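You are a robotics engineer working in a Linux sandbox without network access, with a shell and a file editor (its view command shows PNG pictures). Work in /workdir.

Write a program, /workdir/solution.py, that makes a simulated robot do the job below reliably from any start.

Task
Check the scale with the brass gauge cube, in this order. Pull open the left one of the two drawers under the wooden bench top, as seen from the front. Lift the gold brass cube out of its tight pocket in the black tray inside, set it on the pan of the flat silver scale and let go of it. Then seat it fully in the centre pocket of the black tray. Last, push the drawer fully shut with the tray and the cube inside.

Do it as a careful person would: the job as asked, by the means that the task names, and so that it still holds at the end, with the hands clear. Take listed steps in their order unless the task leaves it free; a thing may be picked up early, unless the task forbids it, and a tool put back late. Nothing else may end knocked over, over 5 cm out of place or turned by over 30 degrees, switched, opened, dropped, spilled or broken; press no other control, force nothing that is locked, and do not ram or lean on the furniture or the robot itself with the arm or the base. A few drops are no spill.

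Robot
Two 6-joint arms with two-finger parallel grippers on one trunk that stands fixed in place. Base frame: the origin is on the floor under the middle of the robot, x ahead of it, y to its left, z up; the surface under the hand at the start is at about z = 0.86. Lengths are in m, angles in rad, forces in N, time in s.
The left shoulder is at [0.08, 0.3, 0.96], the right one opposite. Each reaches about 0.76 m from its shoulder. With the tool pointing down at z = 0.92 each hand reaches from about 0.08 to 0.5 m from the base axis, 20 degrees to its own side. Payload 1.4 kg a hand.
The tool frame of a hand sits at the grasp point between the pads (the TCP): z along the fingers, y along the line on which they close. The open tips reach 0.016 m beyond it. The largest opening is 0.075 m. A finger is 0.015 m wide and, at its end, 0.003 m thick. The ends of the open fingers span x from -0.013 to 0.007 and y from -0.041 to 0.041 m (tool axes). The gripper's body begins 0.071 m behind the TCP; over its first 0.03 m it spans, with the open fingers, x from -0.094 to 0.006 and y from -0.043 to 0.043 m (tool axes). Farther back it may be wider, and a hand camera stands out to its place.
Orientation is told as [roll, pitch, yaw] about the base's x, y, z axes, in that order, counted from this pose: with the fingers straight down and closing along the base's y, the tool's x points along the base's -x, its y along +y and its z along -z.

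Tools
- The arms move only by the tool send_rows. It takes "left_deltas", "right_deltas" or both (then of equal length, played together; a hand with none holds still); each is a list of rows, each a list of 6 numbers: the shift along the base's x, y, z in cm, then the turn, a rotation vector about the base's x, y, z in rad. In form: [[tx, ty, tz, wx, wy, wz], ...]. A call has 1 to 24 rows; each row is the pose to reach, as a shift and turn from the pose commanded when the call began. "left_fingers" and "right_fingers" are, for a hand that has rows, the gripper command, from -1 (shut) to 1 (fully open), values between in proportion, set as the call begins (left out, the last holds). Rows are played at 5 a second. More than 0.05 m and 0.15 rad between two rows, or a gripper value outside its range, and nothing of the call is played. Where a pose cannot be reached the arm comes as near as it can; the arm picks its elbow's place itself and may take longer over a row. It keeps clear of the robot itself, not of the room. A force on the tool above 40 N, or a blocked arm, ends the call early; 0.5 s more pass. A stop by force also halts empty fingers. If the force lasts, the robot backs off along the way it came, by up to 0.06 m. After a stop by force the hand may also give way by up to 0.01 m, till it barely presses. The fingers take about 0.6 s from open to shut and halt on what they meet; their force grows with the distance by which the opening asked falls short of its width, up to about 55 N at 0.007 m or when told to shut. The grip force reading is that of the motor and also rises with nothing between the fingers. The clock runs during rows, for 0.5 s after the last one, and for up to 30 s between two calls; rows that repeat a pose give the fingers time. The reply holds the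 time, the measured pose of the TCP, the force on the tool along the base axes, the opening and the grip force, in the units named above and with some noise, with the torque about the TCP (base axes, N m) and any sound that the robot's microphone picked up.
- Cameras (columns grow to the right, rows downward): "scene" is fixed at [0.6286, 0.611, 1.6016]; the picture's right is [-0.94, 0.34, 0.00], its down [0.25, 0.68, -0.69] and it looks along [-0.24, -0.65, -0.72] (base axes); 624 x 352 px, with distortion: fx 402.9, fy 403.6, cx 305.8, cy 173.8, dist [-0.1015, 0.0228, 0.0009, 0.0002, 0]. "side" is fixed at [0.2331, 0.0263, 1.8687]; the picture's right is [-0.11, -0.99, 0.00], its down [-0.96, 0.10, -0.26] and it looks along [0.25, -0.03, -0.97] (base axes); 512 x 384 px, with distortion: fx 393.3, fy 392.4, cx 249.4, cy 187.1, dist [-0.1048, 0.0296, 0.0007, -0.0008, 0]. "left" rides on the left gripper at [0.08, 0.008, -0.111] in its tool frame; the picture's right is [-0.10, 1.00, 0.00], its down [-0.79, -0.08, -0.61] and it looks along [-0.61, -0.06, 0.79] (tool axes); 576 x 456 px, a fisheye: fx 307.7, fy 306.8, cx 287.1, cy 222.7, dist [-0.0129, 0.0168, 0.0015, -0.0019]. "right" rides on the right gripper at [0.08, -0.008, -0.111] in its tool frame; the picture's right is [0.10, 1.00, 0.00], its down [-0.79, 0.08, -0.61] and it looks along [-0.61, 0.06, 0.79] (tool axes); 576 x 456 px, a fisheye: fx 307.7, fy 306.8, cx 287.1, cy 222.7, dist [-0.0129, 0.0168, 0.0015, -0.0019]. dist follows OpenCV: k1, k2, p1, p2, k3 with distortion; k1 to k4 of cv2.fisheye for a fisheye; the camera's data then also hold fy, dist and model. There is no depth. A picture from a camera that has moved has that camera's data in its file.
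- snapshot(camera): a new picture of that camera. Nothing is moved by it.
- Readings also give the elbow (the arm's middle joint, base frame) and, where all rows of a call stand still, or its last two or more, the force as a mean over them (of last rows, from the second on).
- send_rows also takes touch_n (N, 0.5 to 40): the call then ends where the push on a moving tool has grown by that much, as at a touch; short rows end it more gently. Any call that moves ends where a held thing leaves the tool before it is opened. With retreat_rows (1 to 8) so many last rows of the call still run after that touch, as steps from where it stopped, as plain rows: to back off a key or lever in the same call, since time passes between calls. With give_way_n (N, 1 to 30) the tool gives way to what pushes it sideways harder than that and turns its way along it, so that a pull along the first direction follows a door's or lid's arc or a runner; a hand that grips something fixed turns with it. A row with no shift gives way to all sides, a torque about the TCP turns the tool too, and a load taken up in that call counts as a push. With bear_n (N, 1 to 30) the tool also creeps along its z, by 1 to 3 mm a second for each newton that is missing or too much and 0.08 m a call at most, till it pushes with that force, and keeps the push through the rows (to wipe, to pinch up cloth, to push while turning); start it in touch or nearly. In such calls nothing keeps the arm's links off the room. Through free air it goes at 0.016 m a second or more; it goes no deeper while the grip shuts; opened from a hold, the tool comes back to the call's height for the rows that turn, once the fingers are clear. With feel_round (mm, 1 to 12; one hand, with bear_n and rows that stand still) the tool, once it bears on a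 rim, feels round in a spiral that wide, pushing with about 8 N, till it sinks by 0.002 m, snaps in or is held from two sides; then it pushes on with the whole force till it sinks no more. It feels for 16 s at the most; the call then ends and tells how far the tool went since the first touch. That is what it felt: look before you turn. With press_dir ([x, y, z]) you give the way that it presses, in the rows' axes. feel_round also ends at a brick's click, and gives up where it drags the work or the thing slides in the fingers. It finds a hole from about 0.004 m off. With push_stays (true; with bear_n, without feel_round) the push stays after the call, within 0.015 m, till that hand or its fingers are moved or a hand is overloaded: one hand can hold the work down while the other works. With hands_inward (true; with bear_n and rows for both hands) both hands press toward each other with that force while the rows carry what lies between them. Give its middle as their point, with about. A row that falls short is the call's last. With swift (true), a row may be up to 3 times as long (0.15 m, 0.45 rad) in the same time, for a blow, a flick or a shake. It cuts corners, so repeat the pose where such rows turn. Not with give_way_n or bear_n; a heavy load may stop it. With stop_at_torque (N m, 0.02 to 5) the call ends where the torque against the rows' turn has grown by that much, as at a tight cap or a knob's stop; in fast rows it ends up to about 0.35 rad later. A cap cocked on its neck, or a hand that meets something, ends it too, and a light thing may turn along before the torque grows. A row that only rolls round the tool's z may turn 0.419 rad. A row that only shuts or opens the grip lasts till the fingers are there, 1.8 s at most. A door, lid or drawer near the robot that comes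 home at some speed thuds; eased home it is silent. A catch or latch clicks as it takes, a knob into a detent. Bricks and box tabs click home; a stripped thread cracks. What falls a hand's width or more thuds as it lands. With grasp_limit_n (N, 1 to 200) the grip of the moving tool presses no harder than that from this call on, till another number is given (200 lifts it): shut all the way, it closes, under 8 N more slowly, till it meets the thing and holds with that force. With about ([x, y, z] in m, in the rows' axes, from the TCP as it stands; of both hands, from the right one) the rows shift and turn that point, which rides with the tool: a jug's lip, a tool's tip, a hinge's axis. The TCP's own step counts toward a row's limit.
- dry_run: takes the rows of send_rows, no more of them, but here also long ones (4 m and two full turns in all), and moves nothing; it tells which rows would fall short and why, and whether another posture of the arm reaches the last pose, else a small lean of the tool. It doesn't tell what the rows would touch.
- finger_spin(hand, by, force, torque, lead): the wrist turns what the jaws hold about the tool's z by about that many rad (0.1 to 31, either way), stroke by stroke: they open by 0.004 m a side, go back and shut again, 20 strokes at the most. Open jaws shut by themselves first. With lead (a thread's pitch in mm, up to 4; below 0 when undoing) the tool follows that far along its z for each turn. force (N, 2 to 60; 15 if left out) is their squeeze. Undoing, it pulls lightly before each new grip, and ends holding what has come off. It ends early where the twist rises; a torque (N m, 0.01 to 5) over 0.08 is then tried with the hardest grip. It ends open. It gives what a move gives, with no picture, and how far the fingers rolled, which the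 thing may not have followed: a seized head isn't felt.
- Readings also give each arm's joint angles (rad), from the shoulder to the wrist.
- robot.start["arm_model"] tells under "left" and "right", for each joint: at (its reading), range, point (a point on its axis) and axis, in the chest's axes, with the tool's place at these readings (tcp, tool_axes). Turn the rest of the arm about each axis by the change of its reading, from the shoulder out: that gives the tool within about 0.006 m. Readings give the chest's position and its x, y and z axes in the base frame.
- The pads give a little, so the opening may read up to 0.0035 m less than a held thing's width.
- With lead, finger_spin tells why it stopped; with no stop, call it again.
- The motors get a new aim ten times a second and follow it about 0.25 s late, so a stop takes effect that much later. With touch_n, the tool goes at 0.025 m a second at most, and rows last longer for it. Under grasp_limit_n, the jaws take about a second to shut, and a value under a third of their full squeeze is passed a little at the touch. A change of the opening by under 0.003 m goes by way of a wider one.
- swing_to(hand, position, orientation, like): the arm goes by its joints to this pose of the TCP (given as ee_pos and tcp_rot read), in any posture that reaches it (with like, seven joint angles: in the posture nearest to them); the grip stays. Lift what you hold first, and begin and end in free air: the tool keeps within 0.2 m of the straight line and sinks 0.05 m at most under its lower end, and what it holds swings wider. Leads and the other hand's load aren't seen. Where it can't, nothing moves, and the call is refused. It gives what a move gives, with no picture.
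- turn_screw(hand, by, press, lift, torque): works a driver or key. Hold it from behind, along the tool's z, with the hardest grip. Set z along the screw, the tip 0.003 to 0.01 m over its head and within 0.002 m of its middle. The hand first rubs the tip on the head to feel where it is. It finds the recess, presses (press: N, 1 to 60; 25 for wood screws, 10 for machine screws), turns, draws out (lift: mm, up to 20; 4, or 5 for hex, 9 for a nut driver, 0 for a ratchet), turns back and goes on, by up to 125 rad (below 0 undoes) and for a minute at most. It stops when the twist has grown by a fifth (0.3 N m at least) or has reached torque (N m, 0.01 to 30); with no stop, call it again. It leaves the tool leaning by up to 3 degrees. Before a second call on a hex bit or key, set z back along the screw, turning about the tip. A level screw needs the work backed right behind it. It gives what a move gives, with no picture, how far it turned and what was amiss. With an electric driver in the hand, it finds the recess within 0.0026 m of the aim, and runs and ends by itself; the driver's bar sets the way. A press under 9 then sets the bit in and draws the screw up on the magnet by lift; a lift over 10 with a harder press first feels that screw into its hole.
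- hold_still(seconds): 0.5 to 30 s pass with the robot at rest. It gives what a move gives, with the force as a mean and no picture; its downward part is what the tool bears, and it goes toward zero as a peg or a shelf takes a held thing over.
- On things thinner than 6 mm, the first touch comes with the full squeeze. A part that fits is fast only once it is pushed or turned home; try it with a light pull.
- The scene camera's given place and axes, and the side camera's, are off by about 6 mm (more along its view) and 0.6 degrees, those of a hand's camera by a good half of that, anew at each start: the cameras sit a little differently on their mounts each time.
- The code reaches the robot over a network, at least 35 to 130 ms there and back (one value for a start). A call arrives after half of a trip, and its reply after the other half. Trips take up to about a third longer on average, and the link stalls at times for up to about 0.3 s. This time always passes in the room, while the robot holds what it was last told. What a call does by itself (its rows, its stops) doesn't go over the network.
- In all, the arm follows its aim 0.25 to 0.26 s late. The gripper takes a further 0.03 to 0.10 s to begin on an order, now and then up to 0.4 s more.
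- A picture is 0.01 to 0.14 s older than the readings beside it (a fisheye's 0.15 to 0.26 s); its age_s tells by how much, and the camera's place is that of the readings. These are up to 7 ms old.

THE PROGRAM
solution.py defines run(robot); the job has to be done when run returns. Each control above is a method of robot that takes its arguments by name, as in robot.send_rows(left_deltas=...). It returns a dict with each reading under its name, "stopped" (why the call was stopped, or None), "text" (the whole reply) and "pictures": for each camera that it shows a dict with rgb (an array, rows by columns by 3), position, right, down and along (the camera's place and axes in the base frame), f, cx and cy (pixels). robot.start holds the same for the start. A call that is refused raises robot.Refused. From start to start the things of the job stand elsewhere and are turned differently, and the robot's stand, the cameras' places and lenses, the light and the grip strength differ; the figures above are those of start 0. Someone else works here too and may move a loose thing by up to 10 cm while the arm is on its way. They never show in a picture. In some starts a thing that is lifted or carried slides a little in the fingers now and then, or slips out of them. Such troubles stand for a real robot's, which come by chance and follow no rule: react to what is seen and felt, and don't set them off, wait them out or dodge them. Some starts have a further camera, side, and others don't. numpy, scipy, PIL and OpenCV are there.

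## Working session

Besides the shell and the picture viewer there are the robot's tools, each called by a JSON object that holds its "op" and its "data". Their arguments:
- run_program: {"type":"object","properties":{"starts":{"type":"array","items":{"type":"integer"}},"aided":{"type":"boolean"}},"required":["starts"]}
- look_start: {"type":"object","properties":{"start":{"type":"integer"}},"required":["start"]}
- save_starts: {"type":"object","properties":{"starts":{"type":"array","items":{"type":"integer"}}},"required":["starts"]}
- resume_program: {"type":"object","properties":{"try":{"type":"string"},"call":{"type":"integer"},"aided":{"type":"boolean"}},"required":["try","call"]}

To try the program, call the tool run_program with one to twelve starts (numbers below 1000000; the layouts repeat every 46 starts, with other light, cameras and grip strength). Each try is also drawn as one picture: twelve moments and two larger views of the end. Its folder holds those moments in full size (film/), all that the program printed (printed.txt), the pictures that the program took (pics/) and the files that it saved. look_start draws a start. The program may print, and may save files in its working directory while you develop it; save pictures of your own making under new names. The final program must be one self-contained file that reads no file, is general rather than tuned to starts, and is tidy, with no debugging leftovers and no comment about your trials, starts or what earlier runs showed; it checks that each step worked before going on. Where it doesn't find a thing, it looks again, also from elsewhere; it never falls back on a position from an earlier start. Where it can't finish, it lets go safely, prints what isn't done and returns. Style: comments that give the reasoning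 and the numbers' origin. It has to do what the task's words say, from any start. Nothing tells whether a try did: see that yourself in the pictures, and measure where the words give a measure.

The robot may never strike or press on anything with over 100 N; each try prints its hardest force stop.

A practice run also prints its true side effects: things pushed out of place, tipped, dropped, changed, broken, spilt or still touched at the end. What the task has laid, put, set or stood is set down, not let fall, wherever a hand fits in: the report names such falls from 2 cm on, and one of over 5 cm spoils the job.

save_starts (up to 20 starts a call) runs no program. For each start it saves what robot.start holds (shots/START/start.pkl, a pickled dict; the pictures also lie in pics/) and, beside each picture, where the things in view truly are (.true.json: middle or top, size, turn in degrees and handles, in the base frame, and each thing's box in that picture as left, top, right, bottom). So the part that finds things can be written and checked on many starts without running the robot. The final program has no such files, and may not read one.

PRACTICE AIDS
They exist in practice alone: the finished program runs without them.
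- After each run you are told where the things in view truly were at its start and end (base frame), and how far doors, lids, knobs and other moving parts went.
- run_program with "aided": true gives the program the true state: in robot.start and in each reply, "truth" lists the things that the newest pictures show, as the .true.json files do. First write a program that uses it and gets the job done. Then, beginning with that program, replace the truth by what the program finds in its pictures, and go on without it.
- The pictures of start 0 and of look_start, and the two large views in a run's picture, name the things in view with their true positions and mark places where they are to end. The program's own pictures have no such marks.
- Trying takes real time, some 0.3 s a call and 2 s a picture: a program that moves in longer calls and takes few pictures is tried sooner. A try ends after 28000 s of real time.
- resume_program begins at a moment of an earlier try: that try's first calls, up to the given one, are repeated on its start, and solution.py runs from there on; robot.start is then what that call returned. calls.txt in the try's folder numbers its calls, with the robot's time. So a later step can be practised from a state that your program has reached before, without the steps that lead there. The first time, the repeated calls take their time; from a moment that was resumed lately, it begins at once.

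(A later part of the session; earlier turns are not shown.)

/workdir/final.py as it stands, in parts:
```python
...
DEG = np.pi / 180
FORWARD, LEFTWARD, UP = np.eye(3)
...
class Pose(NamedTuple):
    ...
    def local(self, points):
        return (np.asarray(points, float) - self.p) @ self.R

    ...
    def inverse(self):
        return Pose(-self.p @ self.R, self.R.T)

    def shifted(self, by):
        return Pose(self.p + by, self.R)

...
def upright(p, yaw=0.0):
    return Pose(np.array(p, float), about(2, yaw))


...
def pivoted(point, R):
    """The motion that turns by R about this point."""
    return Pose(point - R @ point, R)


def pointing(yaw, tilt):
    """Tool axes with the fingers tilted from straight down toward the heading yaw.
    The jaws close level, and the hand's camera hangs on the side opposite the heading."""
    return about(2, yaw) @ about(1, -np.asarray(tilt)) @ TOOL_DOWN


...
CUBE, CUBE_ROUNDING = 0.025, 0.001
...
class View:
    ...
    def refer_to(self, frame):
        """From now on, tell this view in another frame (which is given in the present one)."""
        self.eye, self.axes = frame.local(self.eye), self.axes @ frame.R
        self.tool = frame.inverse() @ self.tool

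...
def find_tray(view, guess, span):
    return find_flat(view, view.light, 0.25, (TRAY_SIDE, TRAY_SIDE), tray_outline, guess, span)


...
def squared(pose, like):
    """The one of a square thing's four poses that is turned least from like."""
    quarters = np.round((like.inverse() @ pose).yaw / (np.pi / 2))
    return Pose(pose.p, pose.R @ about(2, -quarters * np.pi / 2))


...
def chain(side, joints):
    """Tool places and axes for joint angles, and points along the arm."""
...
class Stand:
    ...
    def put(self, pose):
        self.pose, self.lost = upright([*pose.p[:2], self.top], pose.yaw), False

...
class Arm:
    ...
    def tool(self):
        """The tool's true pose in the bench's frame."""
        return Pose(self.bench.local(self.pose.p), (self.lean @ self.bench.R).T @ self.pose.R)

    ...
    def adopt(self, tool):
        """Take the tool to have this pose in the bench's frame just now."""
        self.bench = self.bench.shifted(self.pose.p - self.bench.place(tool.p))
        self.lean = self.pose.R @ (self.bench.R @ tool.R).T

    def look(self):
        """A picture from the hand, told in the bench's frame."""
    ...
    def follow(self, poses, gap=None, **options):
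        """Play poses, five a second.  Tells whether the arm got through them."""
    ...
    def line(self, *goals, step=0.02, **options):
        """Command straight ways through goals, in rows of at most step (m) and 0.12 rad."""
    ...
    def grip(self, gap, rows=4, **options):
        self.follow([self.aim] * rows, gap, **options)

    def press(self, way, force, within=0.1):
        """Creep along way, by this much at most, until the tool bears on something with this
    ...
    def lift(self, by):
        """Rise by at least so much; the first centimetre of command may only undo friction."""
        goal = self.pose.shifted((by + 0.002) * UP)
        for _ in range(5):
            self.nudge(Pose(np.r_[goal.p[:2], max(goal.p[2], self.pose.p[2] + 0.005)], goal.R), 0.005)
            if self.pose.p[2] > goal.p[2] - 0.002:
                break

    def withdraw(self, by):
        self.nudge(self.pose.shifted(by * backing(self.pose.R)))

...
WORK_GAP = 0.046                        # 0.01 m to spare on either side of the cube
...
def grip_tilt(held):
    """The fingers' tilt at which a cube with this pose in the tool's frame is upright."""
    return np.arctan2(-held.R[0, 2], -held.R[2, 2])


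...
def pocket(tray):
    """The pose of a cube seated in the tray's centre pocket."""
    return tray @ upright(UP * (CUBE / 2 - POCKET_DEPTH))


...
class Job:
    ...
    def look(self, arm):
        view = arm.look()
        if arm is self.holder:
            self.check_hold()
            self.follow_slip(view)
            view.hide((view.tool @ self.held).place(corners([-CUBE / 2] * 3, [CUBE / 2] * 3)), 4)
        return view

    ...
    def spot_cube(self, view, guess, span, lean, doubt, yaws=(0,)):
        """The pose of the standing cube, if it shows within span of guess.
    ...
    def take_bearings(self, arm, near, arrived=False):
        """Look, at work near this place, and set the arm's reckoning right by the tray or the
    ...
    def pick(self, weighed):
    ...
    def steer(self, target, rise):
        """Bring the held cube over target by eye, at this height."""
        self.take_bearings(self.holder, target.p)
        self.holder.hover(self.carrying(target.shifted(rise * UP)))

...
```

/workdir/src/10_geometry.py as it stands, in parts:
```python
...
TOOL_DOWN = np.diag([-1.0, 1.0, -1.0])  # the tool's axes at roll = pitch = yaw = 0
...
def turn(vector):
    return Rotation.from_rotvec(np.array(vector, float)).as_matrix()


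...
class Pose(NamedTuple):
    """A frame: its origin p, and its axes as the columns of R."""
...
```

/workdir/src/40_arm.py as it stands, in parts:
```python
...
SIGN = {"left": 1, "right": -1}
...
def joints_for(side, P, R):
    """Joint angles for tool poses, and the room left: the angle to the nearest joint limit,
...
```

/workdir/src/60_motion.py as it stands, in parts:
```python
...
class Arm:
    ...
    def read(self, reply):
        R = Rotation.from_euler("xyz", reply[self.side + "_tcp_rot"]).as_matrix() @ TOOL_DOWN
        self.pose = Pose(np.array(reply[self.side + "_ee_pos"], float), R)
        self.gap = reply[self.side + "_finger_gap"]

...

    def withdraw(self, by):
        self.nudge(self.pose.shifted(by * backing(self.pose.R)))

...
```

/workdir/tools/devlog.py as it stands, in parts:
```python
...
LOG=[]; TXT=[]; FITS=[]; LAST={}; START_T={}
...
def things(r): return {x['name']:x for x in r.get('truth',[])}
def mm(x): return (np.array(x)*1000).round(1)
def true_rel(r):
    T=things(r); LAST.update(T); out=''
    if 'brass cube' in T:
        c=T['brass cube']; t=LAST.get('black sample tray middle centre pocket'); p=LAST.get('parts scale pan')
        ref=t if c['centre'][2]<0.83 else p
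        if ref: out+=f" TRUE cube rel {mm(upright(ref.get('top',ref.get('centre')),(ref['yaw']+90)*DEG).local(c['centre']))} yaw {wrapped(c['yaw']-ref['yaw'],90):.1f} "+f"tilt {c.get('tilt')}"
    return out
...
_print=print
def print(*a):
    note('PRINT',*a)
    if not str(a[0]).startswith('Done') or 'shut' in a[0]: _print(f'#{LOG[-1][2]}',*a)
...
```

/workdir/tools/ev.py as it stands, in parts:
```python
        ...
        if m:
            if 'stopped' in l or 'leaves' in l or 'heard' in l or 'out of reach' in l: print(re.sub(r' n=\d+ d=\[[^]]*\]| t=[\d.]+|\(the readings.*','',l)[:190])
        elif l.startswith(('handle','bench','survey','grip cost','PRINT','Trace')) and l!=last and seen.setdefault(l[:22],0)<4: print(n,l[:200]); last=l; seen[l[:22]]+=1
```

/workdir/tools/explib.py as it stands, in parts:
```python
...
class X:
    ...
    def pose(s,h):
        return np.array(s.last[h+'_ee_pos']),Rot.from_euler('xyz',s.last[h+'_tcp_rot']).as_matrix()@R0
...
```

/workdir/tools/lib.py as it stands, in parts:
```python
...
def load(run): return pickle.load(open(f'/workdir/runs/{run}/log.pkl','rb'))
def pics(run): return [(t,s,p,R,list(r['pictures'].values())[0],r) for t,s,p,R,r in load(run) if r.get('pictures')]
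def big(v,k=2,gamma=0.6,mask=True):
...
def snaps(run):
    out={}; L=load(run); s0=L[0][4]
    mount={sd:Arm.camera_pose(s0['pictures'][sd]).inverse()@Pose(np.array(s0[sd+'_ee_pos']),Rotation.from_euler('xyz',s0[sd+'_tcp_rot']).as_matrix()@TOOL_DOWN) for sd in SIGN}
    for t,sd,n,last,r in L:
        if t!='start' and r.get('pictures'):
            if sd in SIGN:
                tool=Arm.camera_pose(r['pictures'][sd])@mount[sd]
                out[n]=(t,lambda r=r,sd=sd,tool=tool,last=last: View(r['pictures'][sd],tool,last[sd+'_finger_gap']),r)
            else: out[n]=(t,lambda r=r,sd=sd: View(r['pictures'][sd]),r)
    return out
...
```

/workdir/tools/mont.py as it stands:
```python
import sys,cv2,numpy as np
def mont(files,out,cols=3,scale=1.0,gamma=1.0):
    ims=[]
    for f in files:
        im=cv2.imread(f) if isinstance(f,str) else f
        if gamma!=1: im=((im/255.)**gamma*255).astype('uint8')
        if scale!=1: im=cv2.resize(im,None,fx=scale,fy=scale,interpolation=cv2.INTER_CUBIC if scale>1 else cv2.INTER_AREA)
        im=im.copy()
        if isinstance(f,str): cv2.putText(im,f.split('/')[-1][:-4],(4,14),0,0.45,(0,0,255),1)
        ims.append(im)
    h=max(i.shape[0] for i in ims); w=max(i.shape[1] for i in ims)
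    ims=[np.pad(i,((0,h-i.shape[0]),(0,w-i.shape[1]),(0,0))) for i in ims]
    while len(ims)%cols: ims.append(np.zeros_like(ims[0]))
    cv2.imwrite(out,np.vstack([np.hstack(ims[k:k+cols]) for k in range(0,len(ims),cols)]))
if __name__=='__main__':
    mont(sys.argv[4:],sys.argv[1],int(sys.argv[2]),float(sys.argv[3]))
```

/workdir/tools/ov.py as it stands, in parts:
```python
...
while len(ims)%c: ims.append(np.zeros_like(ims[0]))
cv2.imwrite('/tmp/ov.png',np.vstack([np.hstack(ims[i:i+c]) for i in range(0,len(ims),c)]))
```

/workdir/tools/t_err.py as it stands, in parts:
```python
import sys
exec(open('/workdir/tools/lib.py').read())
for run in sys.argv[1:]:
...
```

```bash
cd /workdir && cat > tools/st.py <<'E'
import sys,re
run=sys.argv[1]; a=int(sys.argv[2]); b=int(sys.argv[3]); n=0; line=''
for l in open(f'/workdir/runs/{run}/log.txt'):
    m=re.match(r'#(\d+) ',l)
    if m: n=int(m.group(1))
    if not a<=n<=b: continue
    l=re.sub(r'\s+',' ',l).replace('[ ','[').replace(' ]',']').replace(', ',' ').replace('. ',' ').replace('.]',']').strip()
    if m and ' snap ' in l:
        print(line); tag=l.split()[3].replace('take_bearings<','').split('<')[0]; line=f'{n} {tag[:5]} '+(l.split('cube rel ')[1].replace('yaw ','y').replace('tilt ','t') if 'cube rel' in l else '')
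    elif m:
        if 'stopped' in l: line+=' STOP'
        if ' grip<' in l: line+=' G'+re.search(r'gap=0.0(\d+)',l+'0').group(1) if 'gap=0.0/' not in l else ' G0'
    elif l.startswith('bearings'):
        line+=' | '+(' '.join(w for w in('LOW','UNSEEN') if w in l))+(l.split('held')[1].replace('yaw ','y').replace('lean ','') if 'held' in l else '')
    elif l.startswith('in hand'): line+=' | slip '+l.split('change ')[1].replace('-0 ','0 ').replace('-0]','0]').replace(' [0 0 0]','')
    elif l.startswith('spot'): line+=' '+l.replace('yaw ','y').replace('lean ','')
    elif l.startswith(('PRINT','grip cost')): line+=' '+l
print(line)
E
python3 tools/st.py 014_start0 76 220; python3 tools/st.py 014_start7 100 240 | head -32
```

```text
77 pick [-29.7 -29.7 52] y-43.0 t4 | slip [-0.2 -1.7 0]
79 set_d [-398.8 86.3 -38] y11.0 t4 PRINT Setback: the tray has been moved
81 set_d [-309 44.5 -16] y3.0 t4 | slip [1.8 0 1.1] [0 14.2 0.1] |  [-306.7 53.7 -20] y7.5 [17 2.7]
83 steer [-11.3 0.2 64] y-1.0 t13 | slip [-2 0.1 -1.3] [-0.3 -13.8 0] |  [-7.7 -0.1 64.3] y-0.8 [-12.9 0.3]
87 steer [-7 1.5 34] y0.0 t2 |  [-2.8 1.4 33.2] y0.4 [-0.8 0.3]
93 seat [-11.3 0.2 16] y0.0 t1 |  [-7.9 0.2 14.9] y-0.1 [0 -0.2]
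99 steer [-12.8 -1.2 18] y0.0 t1 |  [-11.1 -1.2 18.3] y0.0 [-0 -0]
103 steer [-4.2 2.9 19] y0.0 t1 |  [-2.5 2.4 18.6] y0.1 [-0.1 -0.7]
108 seat [-1.3 4.3 15] y0.0 t2 |  [1.2 4.8 15.2] y0.1 [-0.2 -1.1]
114 steer [-1.4 2.9 17] y0.0 t1 |  [0.9 3.4 16.9] y-0.0 [0 -0.9]
116 steer [-1.4 0 18] y0.0 t1 |  [0.6 0.5 17.8] y-0.1 [0.1 -0.6]
121 seat [-0.6 5 15] y0.0 t2 |  [1.8 5.3 15.4] y0.1 [-0.6 -1.3]
127 steer [0.1 4.2 17] y0.0 t2 |  [1.8 4.6 17.1] y0.1 [-0.6 -1.2]
132 steer [-3.5 0.8 18] y0.0 t1 |  [-1.8 1.2 18.3] y0.2 [-0.3 -0.6]
139 seat [-4.2 2.9 16] y0.0 t2 |  [-1.9 3.4 15.8] y-0.2 [-0.4 -1.2]
145 steer [-5.6 1.5 16] y0.0 t2 |  [-3.4 2.5 16.3] y-0.1 [-0.3 -1.1]
150 steer [-2.1 2.2 19] y0.0 t2 |  [0.2 3 19.3] y-0.2 [-0.2 -1.2]
157 seat [0 2.8 15] y0.0 t1 |  [1.9 2.7 15.1] y-0.1 [0 -0.9]
163 steer [0 1.4 17] y0.0 t2 |  [1.6 1.8 16.7] y0.1 [-0 -1.3]
168 steer [-0.7 -2.1 18] y0.0 t1 |  [1.1 -1.4 17.7] y-0.4 [-0 -0.4]
175 seat [-2.8 0 16] y0.0 t2 |  [-0.6 0.7 15.8] y-0.1 [-0.3 -1.1]
181 steer [-4.3 -1.3 18] y0.0 t2 |  [-1.8 -0.9 17.7] y-0.3 [-0.2 -1]
186 steer [-5 -2 22] y0.0 t1 |  [-2.9 -1.5 21.5] y-0.1 [-0.1 -0.5]
193 seat [-6.3 2.2 16] y0.0 t2 |  [-4.6 2.7 15.9] y0.1 [-0.4 -1.4]
199 steer [-7.1 -1.3 17] y0.0 t2 |  [-5 -0.8 16.6] y-0.2 [-0.2 -1.1]
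204 steer [0 0 22] y0.0 t1 |  [1.8 0.2 21.6] y0.0 [-0.3 -0.9]
211 seat [0.7 0.7 14] y-1.0 t1 |  [2.8 1 13.8] y-0.1 [-0.2 -0.5] G457
220 set_d [0.7 -0.7 12] y-1.0 t0 |  spot [1.4 -1.1 12.4] y0.4 [-2.4 0.3] PRINT Done: seat the cube in the centre pocket

101 pick [-50 120 56] y10.0 t2 | slip [5.2 0.5 -6.9]
103 set_d [-267 31 -38] y-1.0 t4 |  [-270.5 22.3 -38.8] y-0.4 [-1 1.9]
105 steer [-5 1 60] y0.0 t5 |  [-4.4 0.8 58.6] y-0.0 [0.7 0.5]
110 steer [-2 0 33] y0.0 t4 |  [-0.5 -0.1 31.8] y-0.4 [0.3 0.3]
117 seat [-7 -2 15] y0.0 t3 |  [-5.5 -1.8 13.7] y0.2 [-0.7 -0.2]
123 steer [-9 -1 19] y0.0 t3 |  [-9.2 -0.6 19.6] y0.3 [-0.9 -0.3]
128 steer [4 -3 32] y0.0 t2 |  [3.1 -2.7 32.9] y-0.2 [-2 0.2]
134 seat [0 1 13] y0.0 t4 |  [-0.6 0.8 14] y0.1 [0.4 -0.2]
140 steer [-1 2 21] y0.0 t5 |  [-2.3 1.7 21.1] y-0.1 [1 -0]
145 steer [1 2 20] y0.0 t3 |  [-0.2 2.2 20.4] y0.3 [-0.4 -0.1]
152 seat [7 -2 16] y0.0 t2 |  [6.9 -1.6 16.5] y0.1 [-1.7 0.3]
158 steer [4 -1 18] y0.0 t3 |  [4.4 -1.1 18.5] y-0.0 [-0.9 0.2]
160 steer [-3 0 15] y0.0 t3 |  [-2.6 0.2 15.6] y-0.0 [-0.4 -0.1]
164 seat [3 -1 16] y0.0 t2 |  [2.8 -0.9 16.4] y-0.1 [-1.6 0.4]
170 steer [1 -1 16] y0.0 t2 |  [0.7 -0.8 16.5] y0.2 [-1.6 0.4]
175 steer [-3 0 15] y0.0 t3 |  [-2.6 0 15.2] y-0.0 [-0.9 0.2]
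182 seat [4 -1 16] y0.0 t3 |  [4 -1.2 16.7] y-0.3 [-1.2 0.2]
188 steer [3 -1 20] y0.0 t3 |  [2.5 -0.9 20.7] y-0.3 [-1.3 0.2]
190 steer [0 0 19] y0.0 t4 |  [-0.3 -0.4 19.6] y-0.2 [-0.4 0]
194 seat [5 -2 16] y0.0 t3 |  [4.3 -1.2 16.6] y-0.1 [-1.5 0.4]
200 steer [4 -1 19] y0.0 t3 |  [3.6 -1.2 19.2] y0.1 [-1.8 0.2]
205 steer [-4 1 15] y0.0 t4 |  [-3.7 0.6 15.1] y-0.1 [-0.4 0]
212 seat [2 -1 16] y0.0 t3 |  [2.3 -0.8 16.4] y-0.2 [-0.9 0]
218 steer [0 0 18] y0.0 t3 |  [-0.4 -0.2 18.2] y-0.2 [-1.1 -0]
223 steer [3 -1 16] y0.0 t3 |  [2.6 -0.6 16.3] y-0.2 [-0.8 0.3]
229 seat [6 -1 16] y0.0 t3 |  [5.7 -0.5 16.3] y-0.1 [-1.1 0.2] G458
238 set_d [3 0 14] y0.0 t8 |  spot [4 -0.1 12.5] y-0.3 [-7.5 -1.3] grip cost 0.4 left heading -1 tilt 12 opening 0.421
240 pick [3 0 14] y0.0 t8 |  spot [3.7 -0.9 12.4] y-1.2 [-1.4 -0.1]
```

```bash
cd /workdir && cat > tools/t_lead.py <<'E'
import sys
exec(open('/workdir/tools/lib.py').read())
import matplotlib; matplotlib.use('Agg'); import matplotlib.pyplot as plt
runs=sys.argv[1:]
fig,ax=plt.subplots(len(runs),6,figsize=(18,2.2*len(runs)),squeeze=False)
def P(r,sd): return Pose(np.array(r[sd+'_ee_pos']),Rotation.from_euler('xyz',r[sd+'_tcp_rot']).as_matrix()@TOOL_DOWN)
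for i,run in enumerate(runs):
    L=load(run); s0=L[0][4]
    aim={sd:P(s0,sd) for sd in SIGN}; pose=dict(aim); ok={sd:True for sd in SIGN}; D=[]
    for t,sd,n,kw,r in L[1:]:
        if r.get('pictures') or sd not in SIGN: continue
        row=np.array(kw[sd+'_deltas'][-1]); aim[sd]=Pose(aim[sd].p+row[:3]/100,turn(row[3:])@aim[sd].R)
        if 'bear_n' in kw or r['stopped'] or 'out of reach' in r['text']: ok[sd]=False
        q0=joints_for(sd,*pose[sd])[0]; pose[sd]=P(r,sd); q=joints_for(sd,*pose[sd])[0]
        if ok[sd] and t.split('<')[0] in('settle','hover','withdraw','pick'): D.append(np.r_[q-q0,joints_for(sd,*aim[sd])[0]-q,sd=='left'])
    D=np.array(D)
    for j in range(6):
        ax[i,j].scatter(np.arcsinh(D[:,j]/0.003),D[:,6+j]*1000,c=D[:,12],cmap='bwr',vmin=0,vmax=1,s=12); ax[i,j].grid(); ax[i,j].set_title(f'{run} j{j}',fontsize=8)
plt.tight_layout(); plt.savefig('/tmp/ov.png',dpi=90)
E
python3 tools/t_lead.py 014_start0 014_start7 014_start11 014_start5 014_start28 014_start2
```

```text
Traceback (most recent call last):
  File "/workdir/tools/t_lead.py", line 3, in <module>
    import matplotlib; matplotlib.use('Agg'); import matplotlib.pyplot as plt
    ^^^^^^^^^^^^^^^^^
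ModuleNotFoundError: No module named 'matplotlib'
```

View /tmp/ov.png

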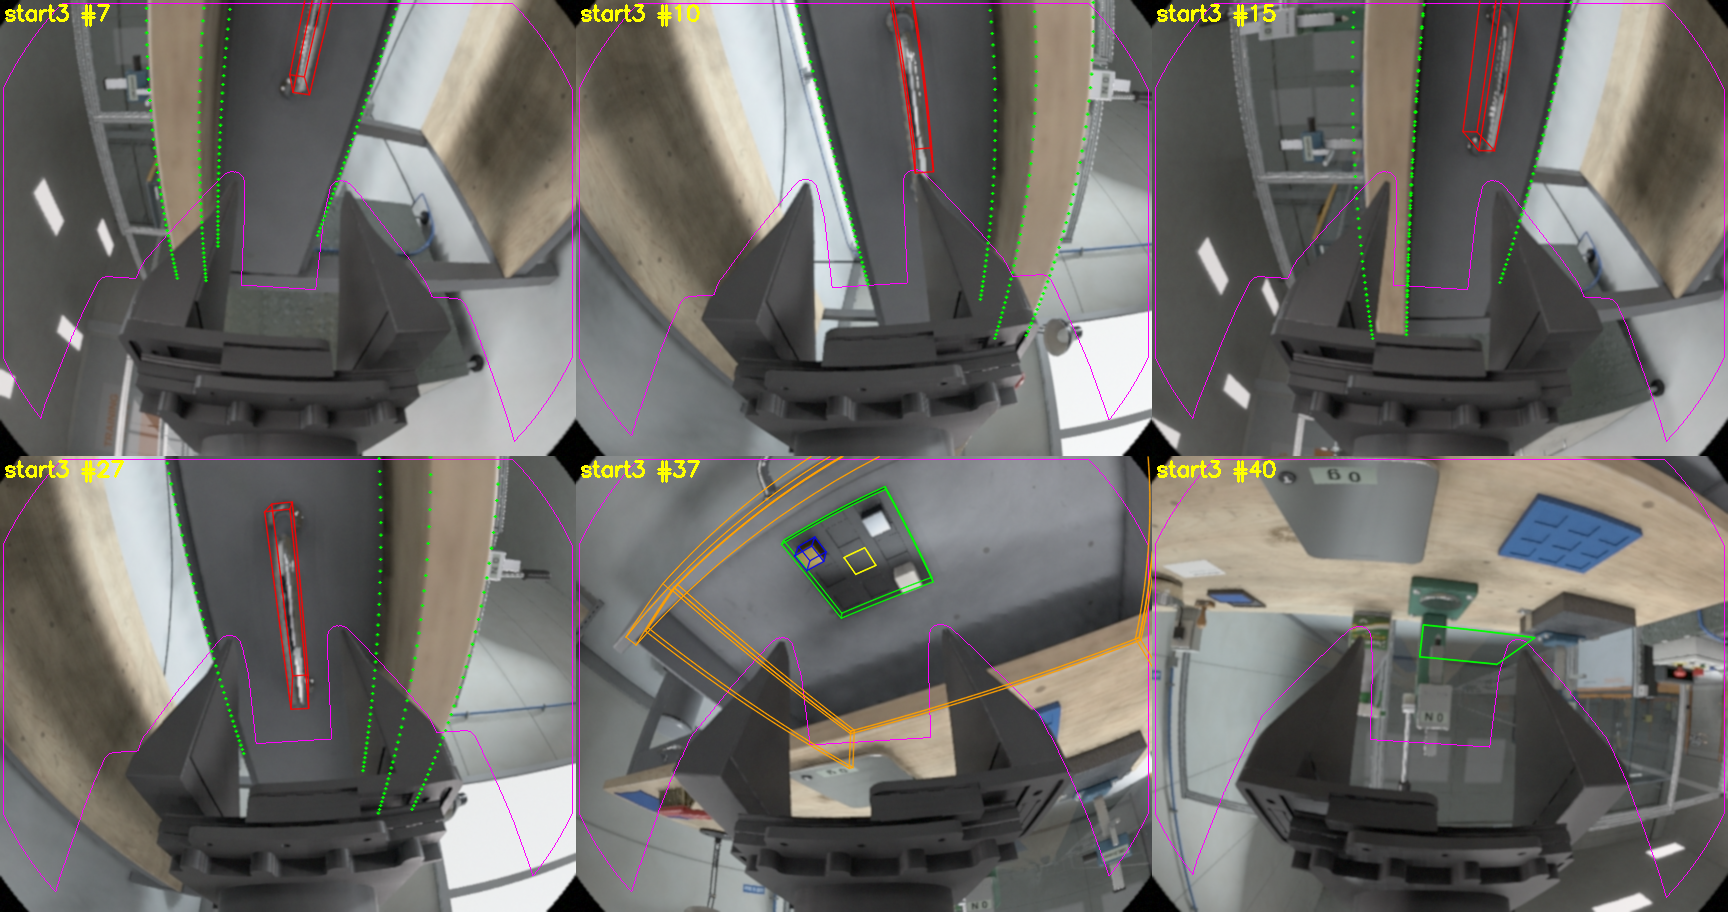

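```bash
cd /workdir && cat > tools/plot.py <<'E'
import numpy as np, cv2
def scatter(series,title='',w=280,h=200,lines=False):
    im=np.full((h,w,3),255,np.uint8); A=np.vstack([np.c_[x,y] for x,y in series]); lo,hi=A.min(0),A.max(0); sp=np.maximum(hi-lo,1e-9); lo=lo-.07*sp; sp=sp*1.14
    f=lambda x,y:(int((x-lo[0])/sp[0]*w),int(h-(y-lo[1])/sp[1]*h))
    cv2.line(im,f(0,lo[1]),f(0,lo[1]+sp[1]),(200,200,200)); cv2.line(im,f(lo[0],0),f(lo[0]+sp[0],0),(200,200,200))
    for (x,y),c in zip(series,[(200,0,0),(0,0,220),(0,150,0),(0,150,220),(150,0,150)]*5):
        for a,b in zip(x,y): cv2.circle(im,f(a,b),2,c,-1)
        if lines: cv2.polylines(im,[np.array([f(a,b) for a,b in zip(x,y)])],False,c)
    cv2.putText(im,f'{title} x[{A[:,0].min():.3g},{A[:,0].max():.3g}] y[{A[:,1].min():.3g},{A[:,1].max():.3g}]',(2,12),0,.36,(0,0,0)); cv2.rectangle(im,(0,0),(w-1,h-1),(0,0,0))
    return im
E
cat > /tmp/exp.py <<'E'
import pickle
def run(robot):
    job=Job(robot); rng=np.random.default_rng(1); D=[]
    arm=job.arms[0]
    for goal in (Pose(np.array([0.40,0.25,0.97]),pointing(0,15*DEG)),Pose(np.array([0.55,0.2,0.99]),pointing(-0.3,35*DEG))):
        arm.line(goal)
        for k in range(40):
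            q0=arm.joints; c0=joints_for('left',*arm.aim)[0]
            c=joints_for('left',*goal)[0]+rng.normal(size=6)*[.01,.015,.02,.02,.02,.02]
            n=(1,3,6)[k%3]
            arm.follow([Pose(*chain('left',c0+(c-c0)*min(1,(i+1)/3 if n>1 else 1))[:2]) for i in range(n)])
            q=arm.joints; arm.look() if k%10==0 else time.sleep(0.4); q2=arm.joints
            D.append(np.r_[q0,c0,q,c,n,q2])
    pickle.dump(np.array(D),open('d.pkl','wb'))
E
cat final.py /tmp/exp.py > solution.py
```

```text
(no output)
```

{"op": "run_program", "data": {"starts": [7,5], "aided": true}}

```text
start 7: the program ran to its end; ended at 143 s after 90 calls; force stops 0; side effects: none; picture: runs/015_start7/film.png
truly, at the start (base frame, m): left inspection bench drawer middle [0.869, 0.334, 0.737], slid to 0.0 (shut 0.0, open 0.445); parts scale pan top [0.818, 0.15, 0.878], turned -90.0 degrees; hand brush middle [0.73, -0.28, 0.899], turned -87.0 degrees
truly, at the end (base frame, m): left inspection bench drawer middle [0.869, 0.334, 0.737], slid to 0.0 (shut 0.0, open 0.445); parts scale pan top [0.818, 0.15, 0.878], turned -90.0 degrees; parts scale tare button middle [0.714, 0.095, 0.879], slid to -0.0 (shut 0.0, open 0.002); parts scale middle [0.8, 0.15, 0.869], turned -90.0 degrees; blue cube tray middle [0.79, 0.4, 0.865], turned -90.0 degrees; hand brush middle [0.73, -0.28, 0.899], turned -87.0 degrees
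truly, parts that move: left inspection bench drawer slides from 0 (shut) to 445 (open) mm: 0 at the start, 0 to 0 on the way, 0 at the end; parts scale tare button slides from 0 (shut) to 2 (open) mm: -0 at the start, -0 to -0 on the way, -0 at the end

start 5: the program ran to its end; ended at 140 s after 90 calls; force stops 0; side effects: none; picture: runs/015_start5/film.png
truly, at the start (base frame, m): left inspection bench drawer middle [0.869, 0.034, 0.737], slid to 0.0 (shut 0.0, open 0.445); parts scale pan top [0.818, -0.15, 0.878], turned -90.0 degrees; parts scale tare button middle [0.714, -0.205, 0.879], slid to -0.0 (shut 0.0, open 0.002)
truly, at the end (base frame, m): left inspection bench drawer middle [0.869, 0.034, 0.737], slid to 0.0 (shut 0.0, open 0.445); parts scale pan top [0.818, -0.15, 0.878], turned -90.0 degrees; blue cube tray middle [0.79, 0.1, 0.865], turned -90.0 degrees; parts scale tare button middle [0.714, -0.205, 0.879], slid to -0.0 (shut 0.0, open 0.002); parts scale middle [0.8, -0.15, 0.869], turned -90.0 degrees
truly, parts that move: left inspection bench drawer slides from 0 (shut) to 445 (open) mm: 0 at the start, 0 to 0 on the way, 0 at the end; parts scale tare button slides from 0 (shut) to 2 (open) mm: -0 at the start, -0 to -0 on the way, -0 at the end
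```

```bash
cd /workdir && cat > /tmp/p.py <<'E'
import sys,pickle; sys.path.insert(0,'tools'); from plot import *
rows=[]
for run in ('015_start7','015_start5'):
    D=pickle.load(open(f'runs/{run}/d.pkl','rb'))
    for S in (D[:40],D[40:]):
        q0,c0,q,c,n,q2=S[:,:6],S[:,6:12],S[:,12:18],S[:,18:24],S[:,24],S[:,25:]
        rows.append(np.hstack([scatter([((c-q0)[n==k,j]*1e3,(c-q)[n==k,j]*1e3) for k in (1,3,6)],f'j{j}') for j in range(6)]))
        print(((q2-q)[::10]*1e3).round(1).tolist())
cv2.imwrite('/tmp/ov.png',np.vstack(rows))
E
python3 /tmp/p.py
```

```text
[[0.2, -0.8, 0.3, -1.6, 0.6, -0.0], [0.1, -1.2, 1.1, -2.3, 0.7, -0.7], [0.1, -0.2, -0.1, -1.6, 0.8, 0.3], [0.6, 0.3, -0.7, -0.8, 0.1, 0.3]]
[[-0.9, 1.4, -2.9, 0.5, 2.3, 2.3], [0.6, 0.8, -2.1, -0.1, 0.3, 1.3], [0.2, -0.4, 1.2, -2.2, 1.0, 1.5], [-1.0, -0.1, -0.0, -1.7, 2.6, 2.5]]
[[-0.7, 0.2, -1.4, 0.6, -0.3, 0.4], [-2.2, -0.1, -1.3, -1.1, 0.1, 1.3], [-0.1, 0.7, -2.2, 1.1, 0.6, 0.0], [-0.6, 1.3, -0.8, -0.4, 0.4, 0.6]]
[[-0.1, -1.3, 0.6, -0.5, 0.4, 0.5], [-1.1, 0.5, -2.7, 1.7, 1.6, 1.4], [-0.6, -2.7, 3.7, -2.3, 1.9, 1.1], [-1.0, -3.4, 5.5, -4.0, 1.0, 0.9]]
```

View /tmp/ov.png

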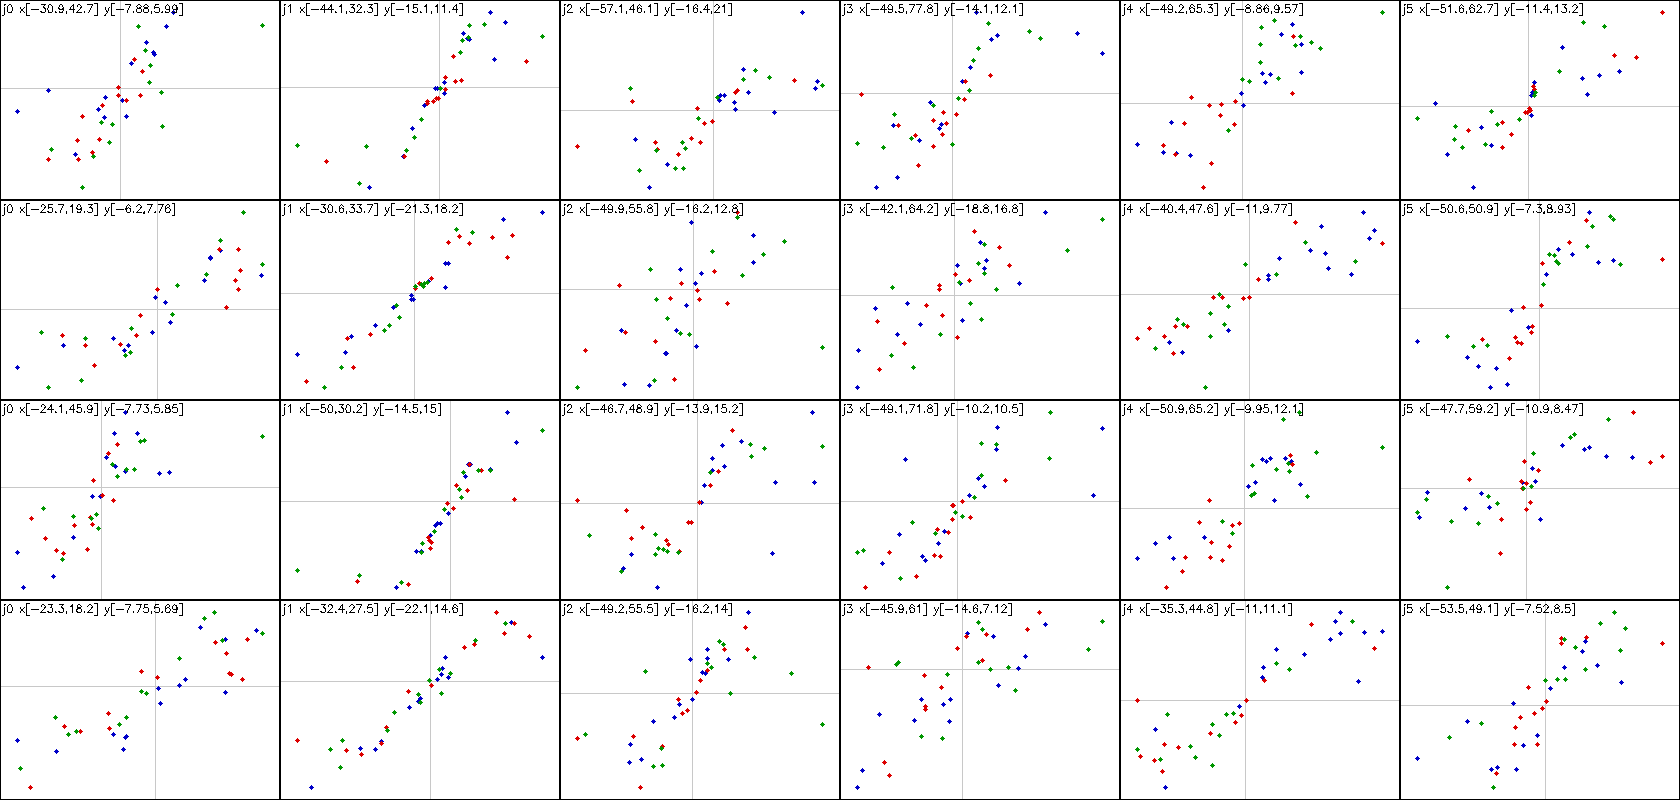

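```bash
cd /workdir && cat > tools/resume.py <<'E'

# experiment helper: rebuild a Job from the truth in a resumed try
def restore(robot,side,bench,opening,holding=True):
    r=robot.hold_still(seconds=0.5); pics={}
    for sd in SIGN:
        s=robot.snapshot(camera=sd); pics.update(s['pictures'])
        if sd==side: TT=things(s)
    r=dict(r); r['pictures']=pics; robot.start=r
    job=Job(robot); arm=job.arms[list(SIGN).index(side)]
    for a in job.arms: a.bench=bench
    job.room.opening=opening
    q=TT['black sample tray middle centre pocket']
    job.room.tray.put(bench.inverse()@upright(q['top'],(q['yaw']+90)*DEG))
    job.room.scale.put(upright((.124,-.184,0)))
    v=arm.look(); seen=find_tray(v,job.room.tray.pose,0.14); v.refer_to(squared(seen,job.room.tray.pose)@job.room.tray.pose.inverse()); arm.adopt(v.tool)
    c=TT['brass cube']; heading=np.arctan2(*(-v.tool.R[:,1][[0,1]]*[-1,1]))
    heading=np.arctan2(v.tool.R[1,1],v.tool.R[0,1])-np.pi/2
    cube=upright(bench.local(c['centre']),heading)
    if holding:
        h=v.tool.inverse()@cube; job.holder,job.held=arm,Pose(h.p,pointing(0,grip_tilt(h)).T)
    place=squared(pocket(job.room.tray.pose),cube)
    return job,arm,place
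def tell(job,arm,place,tag=''):
    v,_=job.take_bearings(arm,place.p); r=LOG[-1][4]; q=things(r).get('black sample tray middle centre pocket',{})
    _print(tag,true_rel(r)[15:],'tray',q.get('top'),q.get('yaw'),'est',mm(place.local((v.tool@job.held).p)) if job.holder else '')
    return v
E
cat > /tmp/exp.py <<'E'
def _run(robot):
    job,arm,place=restore(robot,'left',upright((.676,.334,0)),.4219)
    rng=np.random.default_rng(0)
    for trial in range(4):
        v=tell(job,arm,place,'start')
        for k in range(8):
            e=(place.p-(v.tool@job.held).p)
            if e[2]>-0.0012: break
            d=arm.bench.R@(e*[1,1,0])
            arm.follow([arm.aim.shifted(d*min(1,(i+1)/3)) for i in range(5)],bear_n=3,press_dir=[0,0,-1]); arm.aim=arm.pose
            v=tell(job,arm,place,' slide')
        arm.lift(0.008); a=rng.uniform(0,6.3)
        job.steer(place.shifted([.006*np.cos(a),.006*np.sin(a),0]),0.008); arm.press(-UP,3)
E
cat final.py tools/devlog.py tools/resume.py /tmp/exp.py > solution.py
```

```text
(no output)
```

{"op": "resume_program", "data": {"try": "014_start7", "call": 116, "aided": true}}

```text
start 7: the program ran to its end; ended at 280 s after 79 calls; force stops 0; side effects: brass cube is still touched; picture: runs/016_start7/film.png
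truly, at the start (base frame, m): left inspection bench drawer middle [0.869, 0.334, 0.737], slid to 0.0 (shut 0.0, open 0.445); parts scale pan top [0.818, 0.15, 0.878], turned -90.0 degrees; hand brush middle [0.73, -0.28, 0.899], turned -87.0 degrees
truly, at the end (base frame, m): left inspection bench drawer middle [0.449, 0.334, 0.737], slid to 0.4206 (shut 0.0, open 0.445); brass cube middle [0.546, 0.18, 0.731], turned -1.0 degrees; parts scale pan top [0.818, 0.15, 0.878], turned -90.0 degrees; black sample tray middle centre pocket top [0.537, 0.18, 0.715], turned -91.0 degrees; black sample tray middle [0.537, 0.18, 0.712], turned -91.0 degrees; plastic cube middle [0.58, 0.221, 0.727], turned -91.0 degrees; steel cube middle [0.496, 0.222, 0.727], turned -91.0 degrees; parts scale tare button middle [0.714, 0.095, 0.879], slid to -0.0 (shut 0.0, open 0.002); parts scale middle [0.8, 0.15, 0.869], turned -90.0 degrees; blue cube tray middle [0.79, 0.4, 0.865], turned -90.0 degrees
truly, parts that move: left inspection bench drawer slides from 0 (shut) to 445 (open) mm: 0 at the start, 0 to 421.2 on the way, 420.6 at the end; parts scale tare button slides from 0 (shut) to 2 (open) mm: -0 at the start, -0 to -0 on the way, -0 at the end; press ram slides from 0 (shut) to 38 (open) mm: -0 at the start, -0 to -0 on the way, -0 at the end; press lever turns from 0 (shut) to 90 (open) degrees: -0 at the start, -0 to -0 on the way, -0 at the end
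start [-4.  -1.1 15. ] yaw 1.0 tilt 3 tray [0.548, 0.184, 0.715] -91.0 est [-3.9 -1.1  2.5]
 slide [-3.  -1.1 15. ] yaw 1.0 tilt 3 tray [0.548, 0.184, 0.715] -91.0 est [-3.6 -1.3  2.4]
 slide [ 0. -1. 13.] yaw 1.0 tilt 3 tray [0.548, 0.184, 0.715] -91.0 est [-0.2 -1.5  0.8]
start [-2. -1. 15.] yaw 1.0 tilt 2 tray [0.546, 0.184, 0.715] -91.0 est [-2.9 -1.8  2.5]
 slide [-2. -2. 15.] yaw 1.0 tilt 2 tray [0.546, 0.184, 0.715] -91.0 est [-2.7 -1.8  2.4]
 slide [-2. -2. 15.] yaw 1.0 tilt 2 tray [0.547, 0.184, 0.715] -91.0 est [-2.3 -1.8  2.4]
 slide [ 2. -1. 13.] yaw 0.0 tilt 2 tray [0.548, 0.183, 0.715] -91.0 est [ 1.1 -1.8  0.6]
start [-1.1  7.  16. ] yaw 1.0 tilt 2 tray [0.548, 0.183, 0.715] -91.0 est [-1.3  6.   3.4]
 slide [ 6.9  5.1 16. ] yaw 1.0 tilt 1 tray [0.548, 0.183, 0.715] -91.0 est [6.3 4.4 3.2]
 slide [ 6.9  5.1 16. ] yaw 1.0 tilt 1 tray [0.548, 0.183, 0.715] -91.0 est [6.2 4.3 3.1]
 slide [ 5.9  5.1 16. ] yaw 1.0 tilt 2 tray [0.548, 0.183, 0.715] -91.0 est [5.9 4.  3.1]
 slide [ 5.9  4.1 16. ] yaw 1.0 tilt 3 tray [0.548, 0.183, 0.715] -91.0 est [5.5 3.6 3.4]
 slide [ 5.   2.1 16. ] yaw 1.0 tilt 4 tray [0.548, 0.183, 0.715] -91.0 est [4.2 1.9 3.4]
 slide [ 1. -1. 15.] yaw 0.0 tilt 4 tray [0.548, 0.182, 0.715] -90.0 est [ 0.5 -1.9  2.1]
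 slide [ 1. -1. 14.] yaw 0.0 tilt 5 tray [0.548, 0.182, 0.715] -90.0 est [ 0.4 -1.9  1.9]
 slide [ 1. -1. 14.] yaw 0.0 tilt 5 tray [0.548, 0.182, 0.715] -90.0 est [ 0.2 -1.9  1.9]
start [ 0. -2. 13.] yaw 0.0 tilt 1 tray [0.537, 0.18, 0.715] -91.0 est [ 0.3 -1.6  0.8]
```

```bash
cd /workdir && cat > /tmp/exp.py <<'E'
def _run(robot):
    job,arm,place=restore(robot,SIDE,BENCH0,OPENING)
    arm.lift(0.02)
    for trial,(sx,sy) in enumerate([(1,1),(-1,1),(1,-1),(-1,-1)]):
        d=np.array([sx,sy,0.]); c=(d-UP)*CUBE/2
        touching=place@pivoted(c,turn(np.cross(UP,d)*10*DEG))
        def tell2(tag):
            v,_=job.take_bearings(arm,place.p); r=LOG[-1][4]; q=things(r).get('black sample tray middle centre pocket',{})
            _print(tag,true_rel(r)[15:],'tray',q.get('top'),q.get('yaw'),'corner',mm((place.local((v.tool@job.held).place(c))-c)*[sx,sy,1]))
        entry=touching.shifted(place.R@d*-0.004)
        job.steer(entry,0.025); job.steer(entry,0.012)
        arm.press(-UP,3); tell2(f'{sx},{sy} touch')
        X,Y=(arm.bench.R@place.R*d).T[:2]
        path=[X*s for s in np.linspace(0,.012,6)[1:]]+[X*.012+Y*s for s in np.linspace(0,.012,6)[1:]]
        arm.follow([arm.aim.shifted(s) for s in path+path[-1:]*2],bear_n=3,press_dir=[0,0,-1]); arm.aim=arm.pose
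        tell2('  drawn')
        arm.grip(WORK_GAP,6); job.holder=None; arm.withdraw(0.03); arm.withdraw(0.05)
        v,doubt=job.take_bearings(arm,place.p); r=LOG[-1][4]; q=things(r).get('black sample tray middle centre pocket',{})
        _print('  RESULT',true_rel(r)[15:],'tray',q.get('top'),q.get('yaw'))
        job.room.cube=job.spot_cube(v,place,0.025,6*DEG,doubt)
        job.best_grip=lambda w:(0,arm,place.yaw,TILT*DEG); job.pick(True)
E
(cat final.py tools/devlog.py tools/resume.py /tmp/exp.py; echo "SIDE,BENCH0,OPENING,TILT='left',upright((.676,.334,0)),.4219,12") > solution.py
```

```text
(no output)
```

{"op": "resume_program", "data": {"try": "014_start7", "call": 116, "aided": true}}

```text
start 7: the program ran to its end; ended at 384 s after 146 calls; force stops 0; side effects: brass cube is still touched; picture: runs/017_start7/film.png
truly, at the start (base frame, m): left inspection bench drawer middle [0.869, 0.334, 0.737], slid to 0.0 (shut 0.0, open 0.445); parts scale pan top [0.818, 0.15, 0.878], turned -90.0 degrees; hand brush middle [0.73, -0.28, 0.899], turned -87.0 degrees
truly, at the end (base frame, m): left inspection bench drawer middle [0.449, 0.334, 0.737], slid to 0.4207 (shut 0.0, open 0.445); brass cube middle [0.54, 0.19, 0.779], turned 4.0 degrees; parts scale pan top [0.818, 0.15, 0.878], turned -90.0 degrees; black sample tray middle centre pocket top [0.548, 0.187, 0.715], turned -89.0 degrees; black sample tray middle [0.548, 0.187, 0.712], turned -89.0 degrees; steel cube middle [0.505, 0.228, 0.727], turned -92.0 degrees; plastic cube middle [0.591, 0.228, 0.727], turned -89.0 degrees; parts scale tare button middle [0.714, 0.095, 0.879], slid to -0.0 (shut 0.0, open 0.002); parts scale middle [0.8, 0.15, 0.869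], turned -90.0 degrees; blue cube tray middle [0.79, 0.4, 0.865], turned -90.0 degrees
truly, parts that move: left inspection bench drawer slides from 0 (shut) to 445 (open) mm: 0 at the start, 0 to 420.9 on the way, 420.7 at the end; parts scale tare button slides from 0 (shut) to 2 (open) mm: -0 at the start, -0 to -0 on the way, -0 at the end
1,1 touch [-14.    0.8  18. ] yaw -1.0 tilt 16 tray [0.548, 0.184, 0.715] -91.0 corner [-16.1  -2.3   1.9]
  drawn [-10.   -0.2  17. ] yaw -1.0 tilt 16 tray [0.548, 0.184, 0.715] -91.0 corner [-12.4  -3.    0.8]
  RESULT [-8.  -1.1 14. ] yaw 0.0 tilt 10 tray [0.548, 0.185, 0.715] -91.0
-1,1 touch [ 6. -2. 16.] yaw -1.0 tilt 14 tray [0.552, 0.184, 0.715] -90.0 corner [-12.4  -5.2  -1.3]
  drawn [ 6. -2. 17.] yaw -1.0 tilt 17 tray [0.555, 0.184, 0.715] -90.0 corner [-13.3  -5.2  -1.2]
  RESULT [ 5. -1. 14.] yaw -11.0 tilt 9 tray [0.552, 0.185, 0.715] -90.0
1,-1 touch [-25.   6.  17.] yaw 0.0 tilt 10 tray [0.552, 0.186, 0.715] -90.0 corner [-25.3  -9.2  -1.3]
  drawn [-24.   6.  18.] yaw 0.0 tilt 10 tray [0.552, 0.186, 0.715] -90.0 corner [-25.2  -9.2  -1.3]
  RESULT [-25.   8.  15.] yaw -2.0 tilt 0 tray [0.552, 0.187, 0.715] -90.0
-1,-1 touch [ 3.   0.9 16. ] yaw -1.0 tilt 14 tray [0.549, 0.187, 0.715] -89.0 corner [-5.2 -3.4  0.1]
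  drawn [ 2. -0. 17.] yaw -1.0 tilt 17 tray [0.549, 0.187, 0.715] -89.0 corner [-5.5 -2.4  0.1]
  RESULT [ 3.  -0.1 14. ] yaw 1.0 tilt 8 tray [0.548, 0.187, 0.715] -89.0
```

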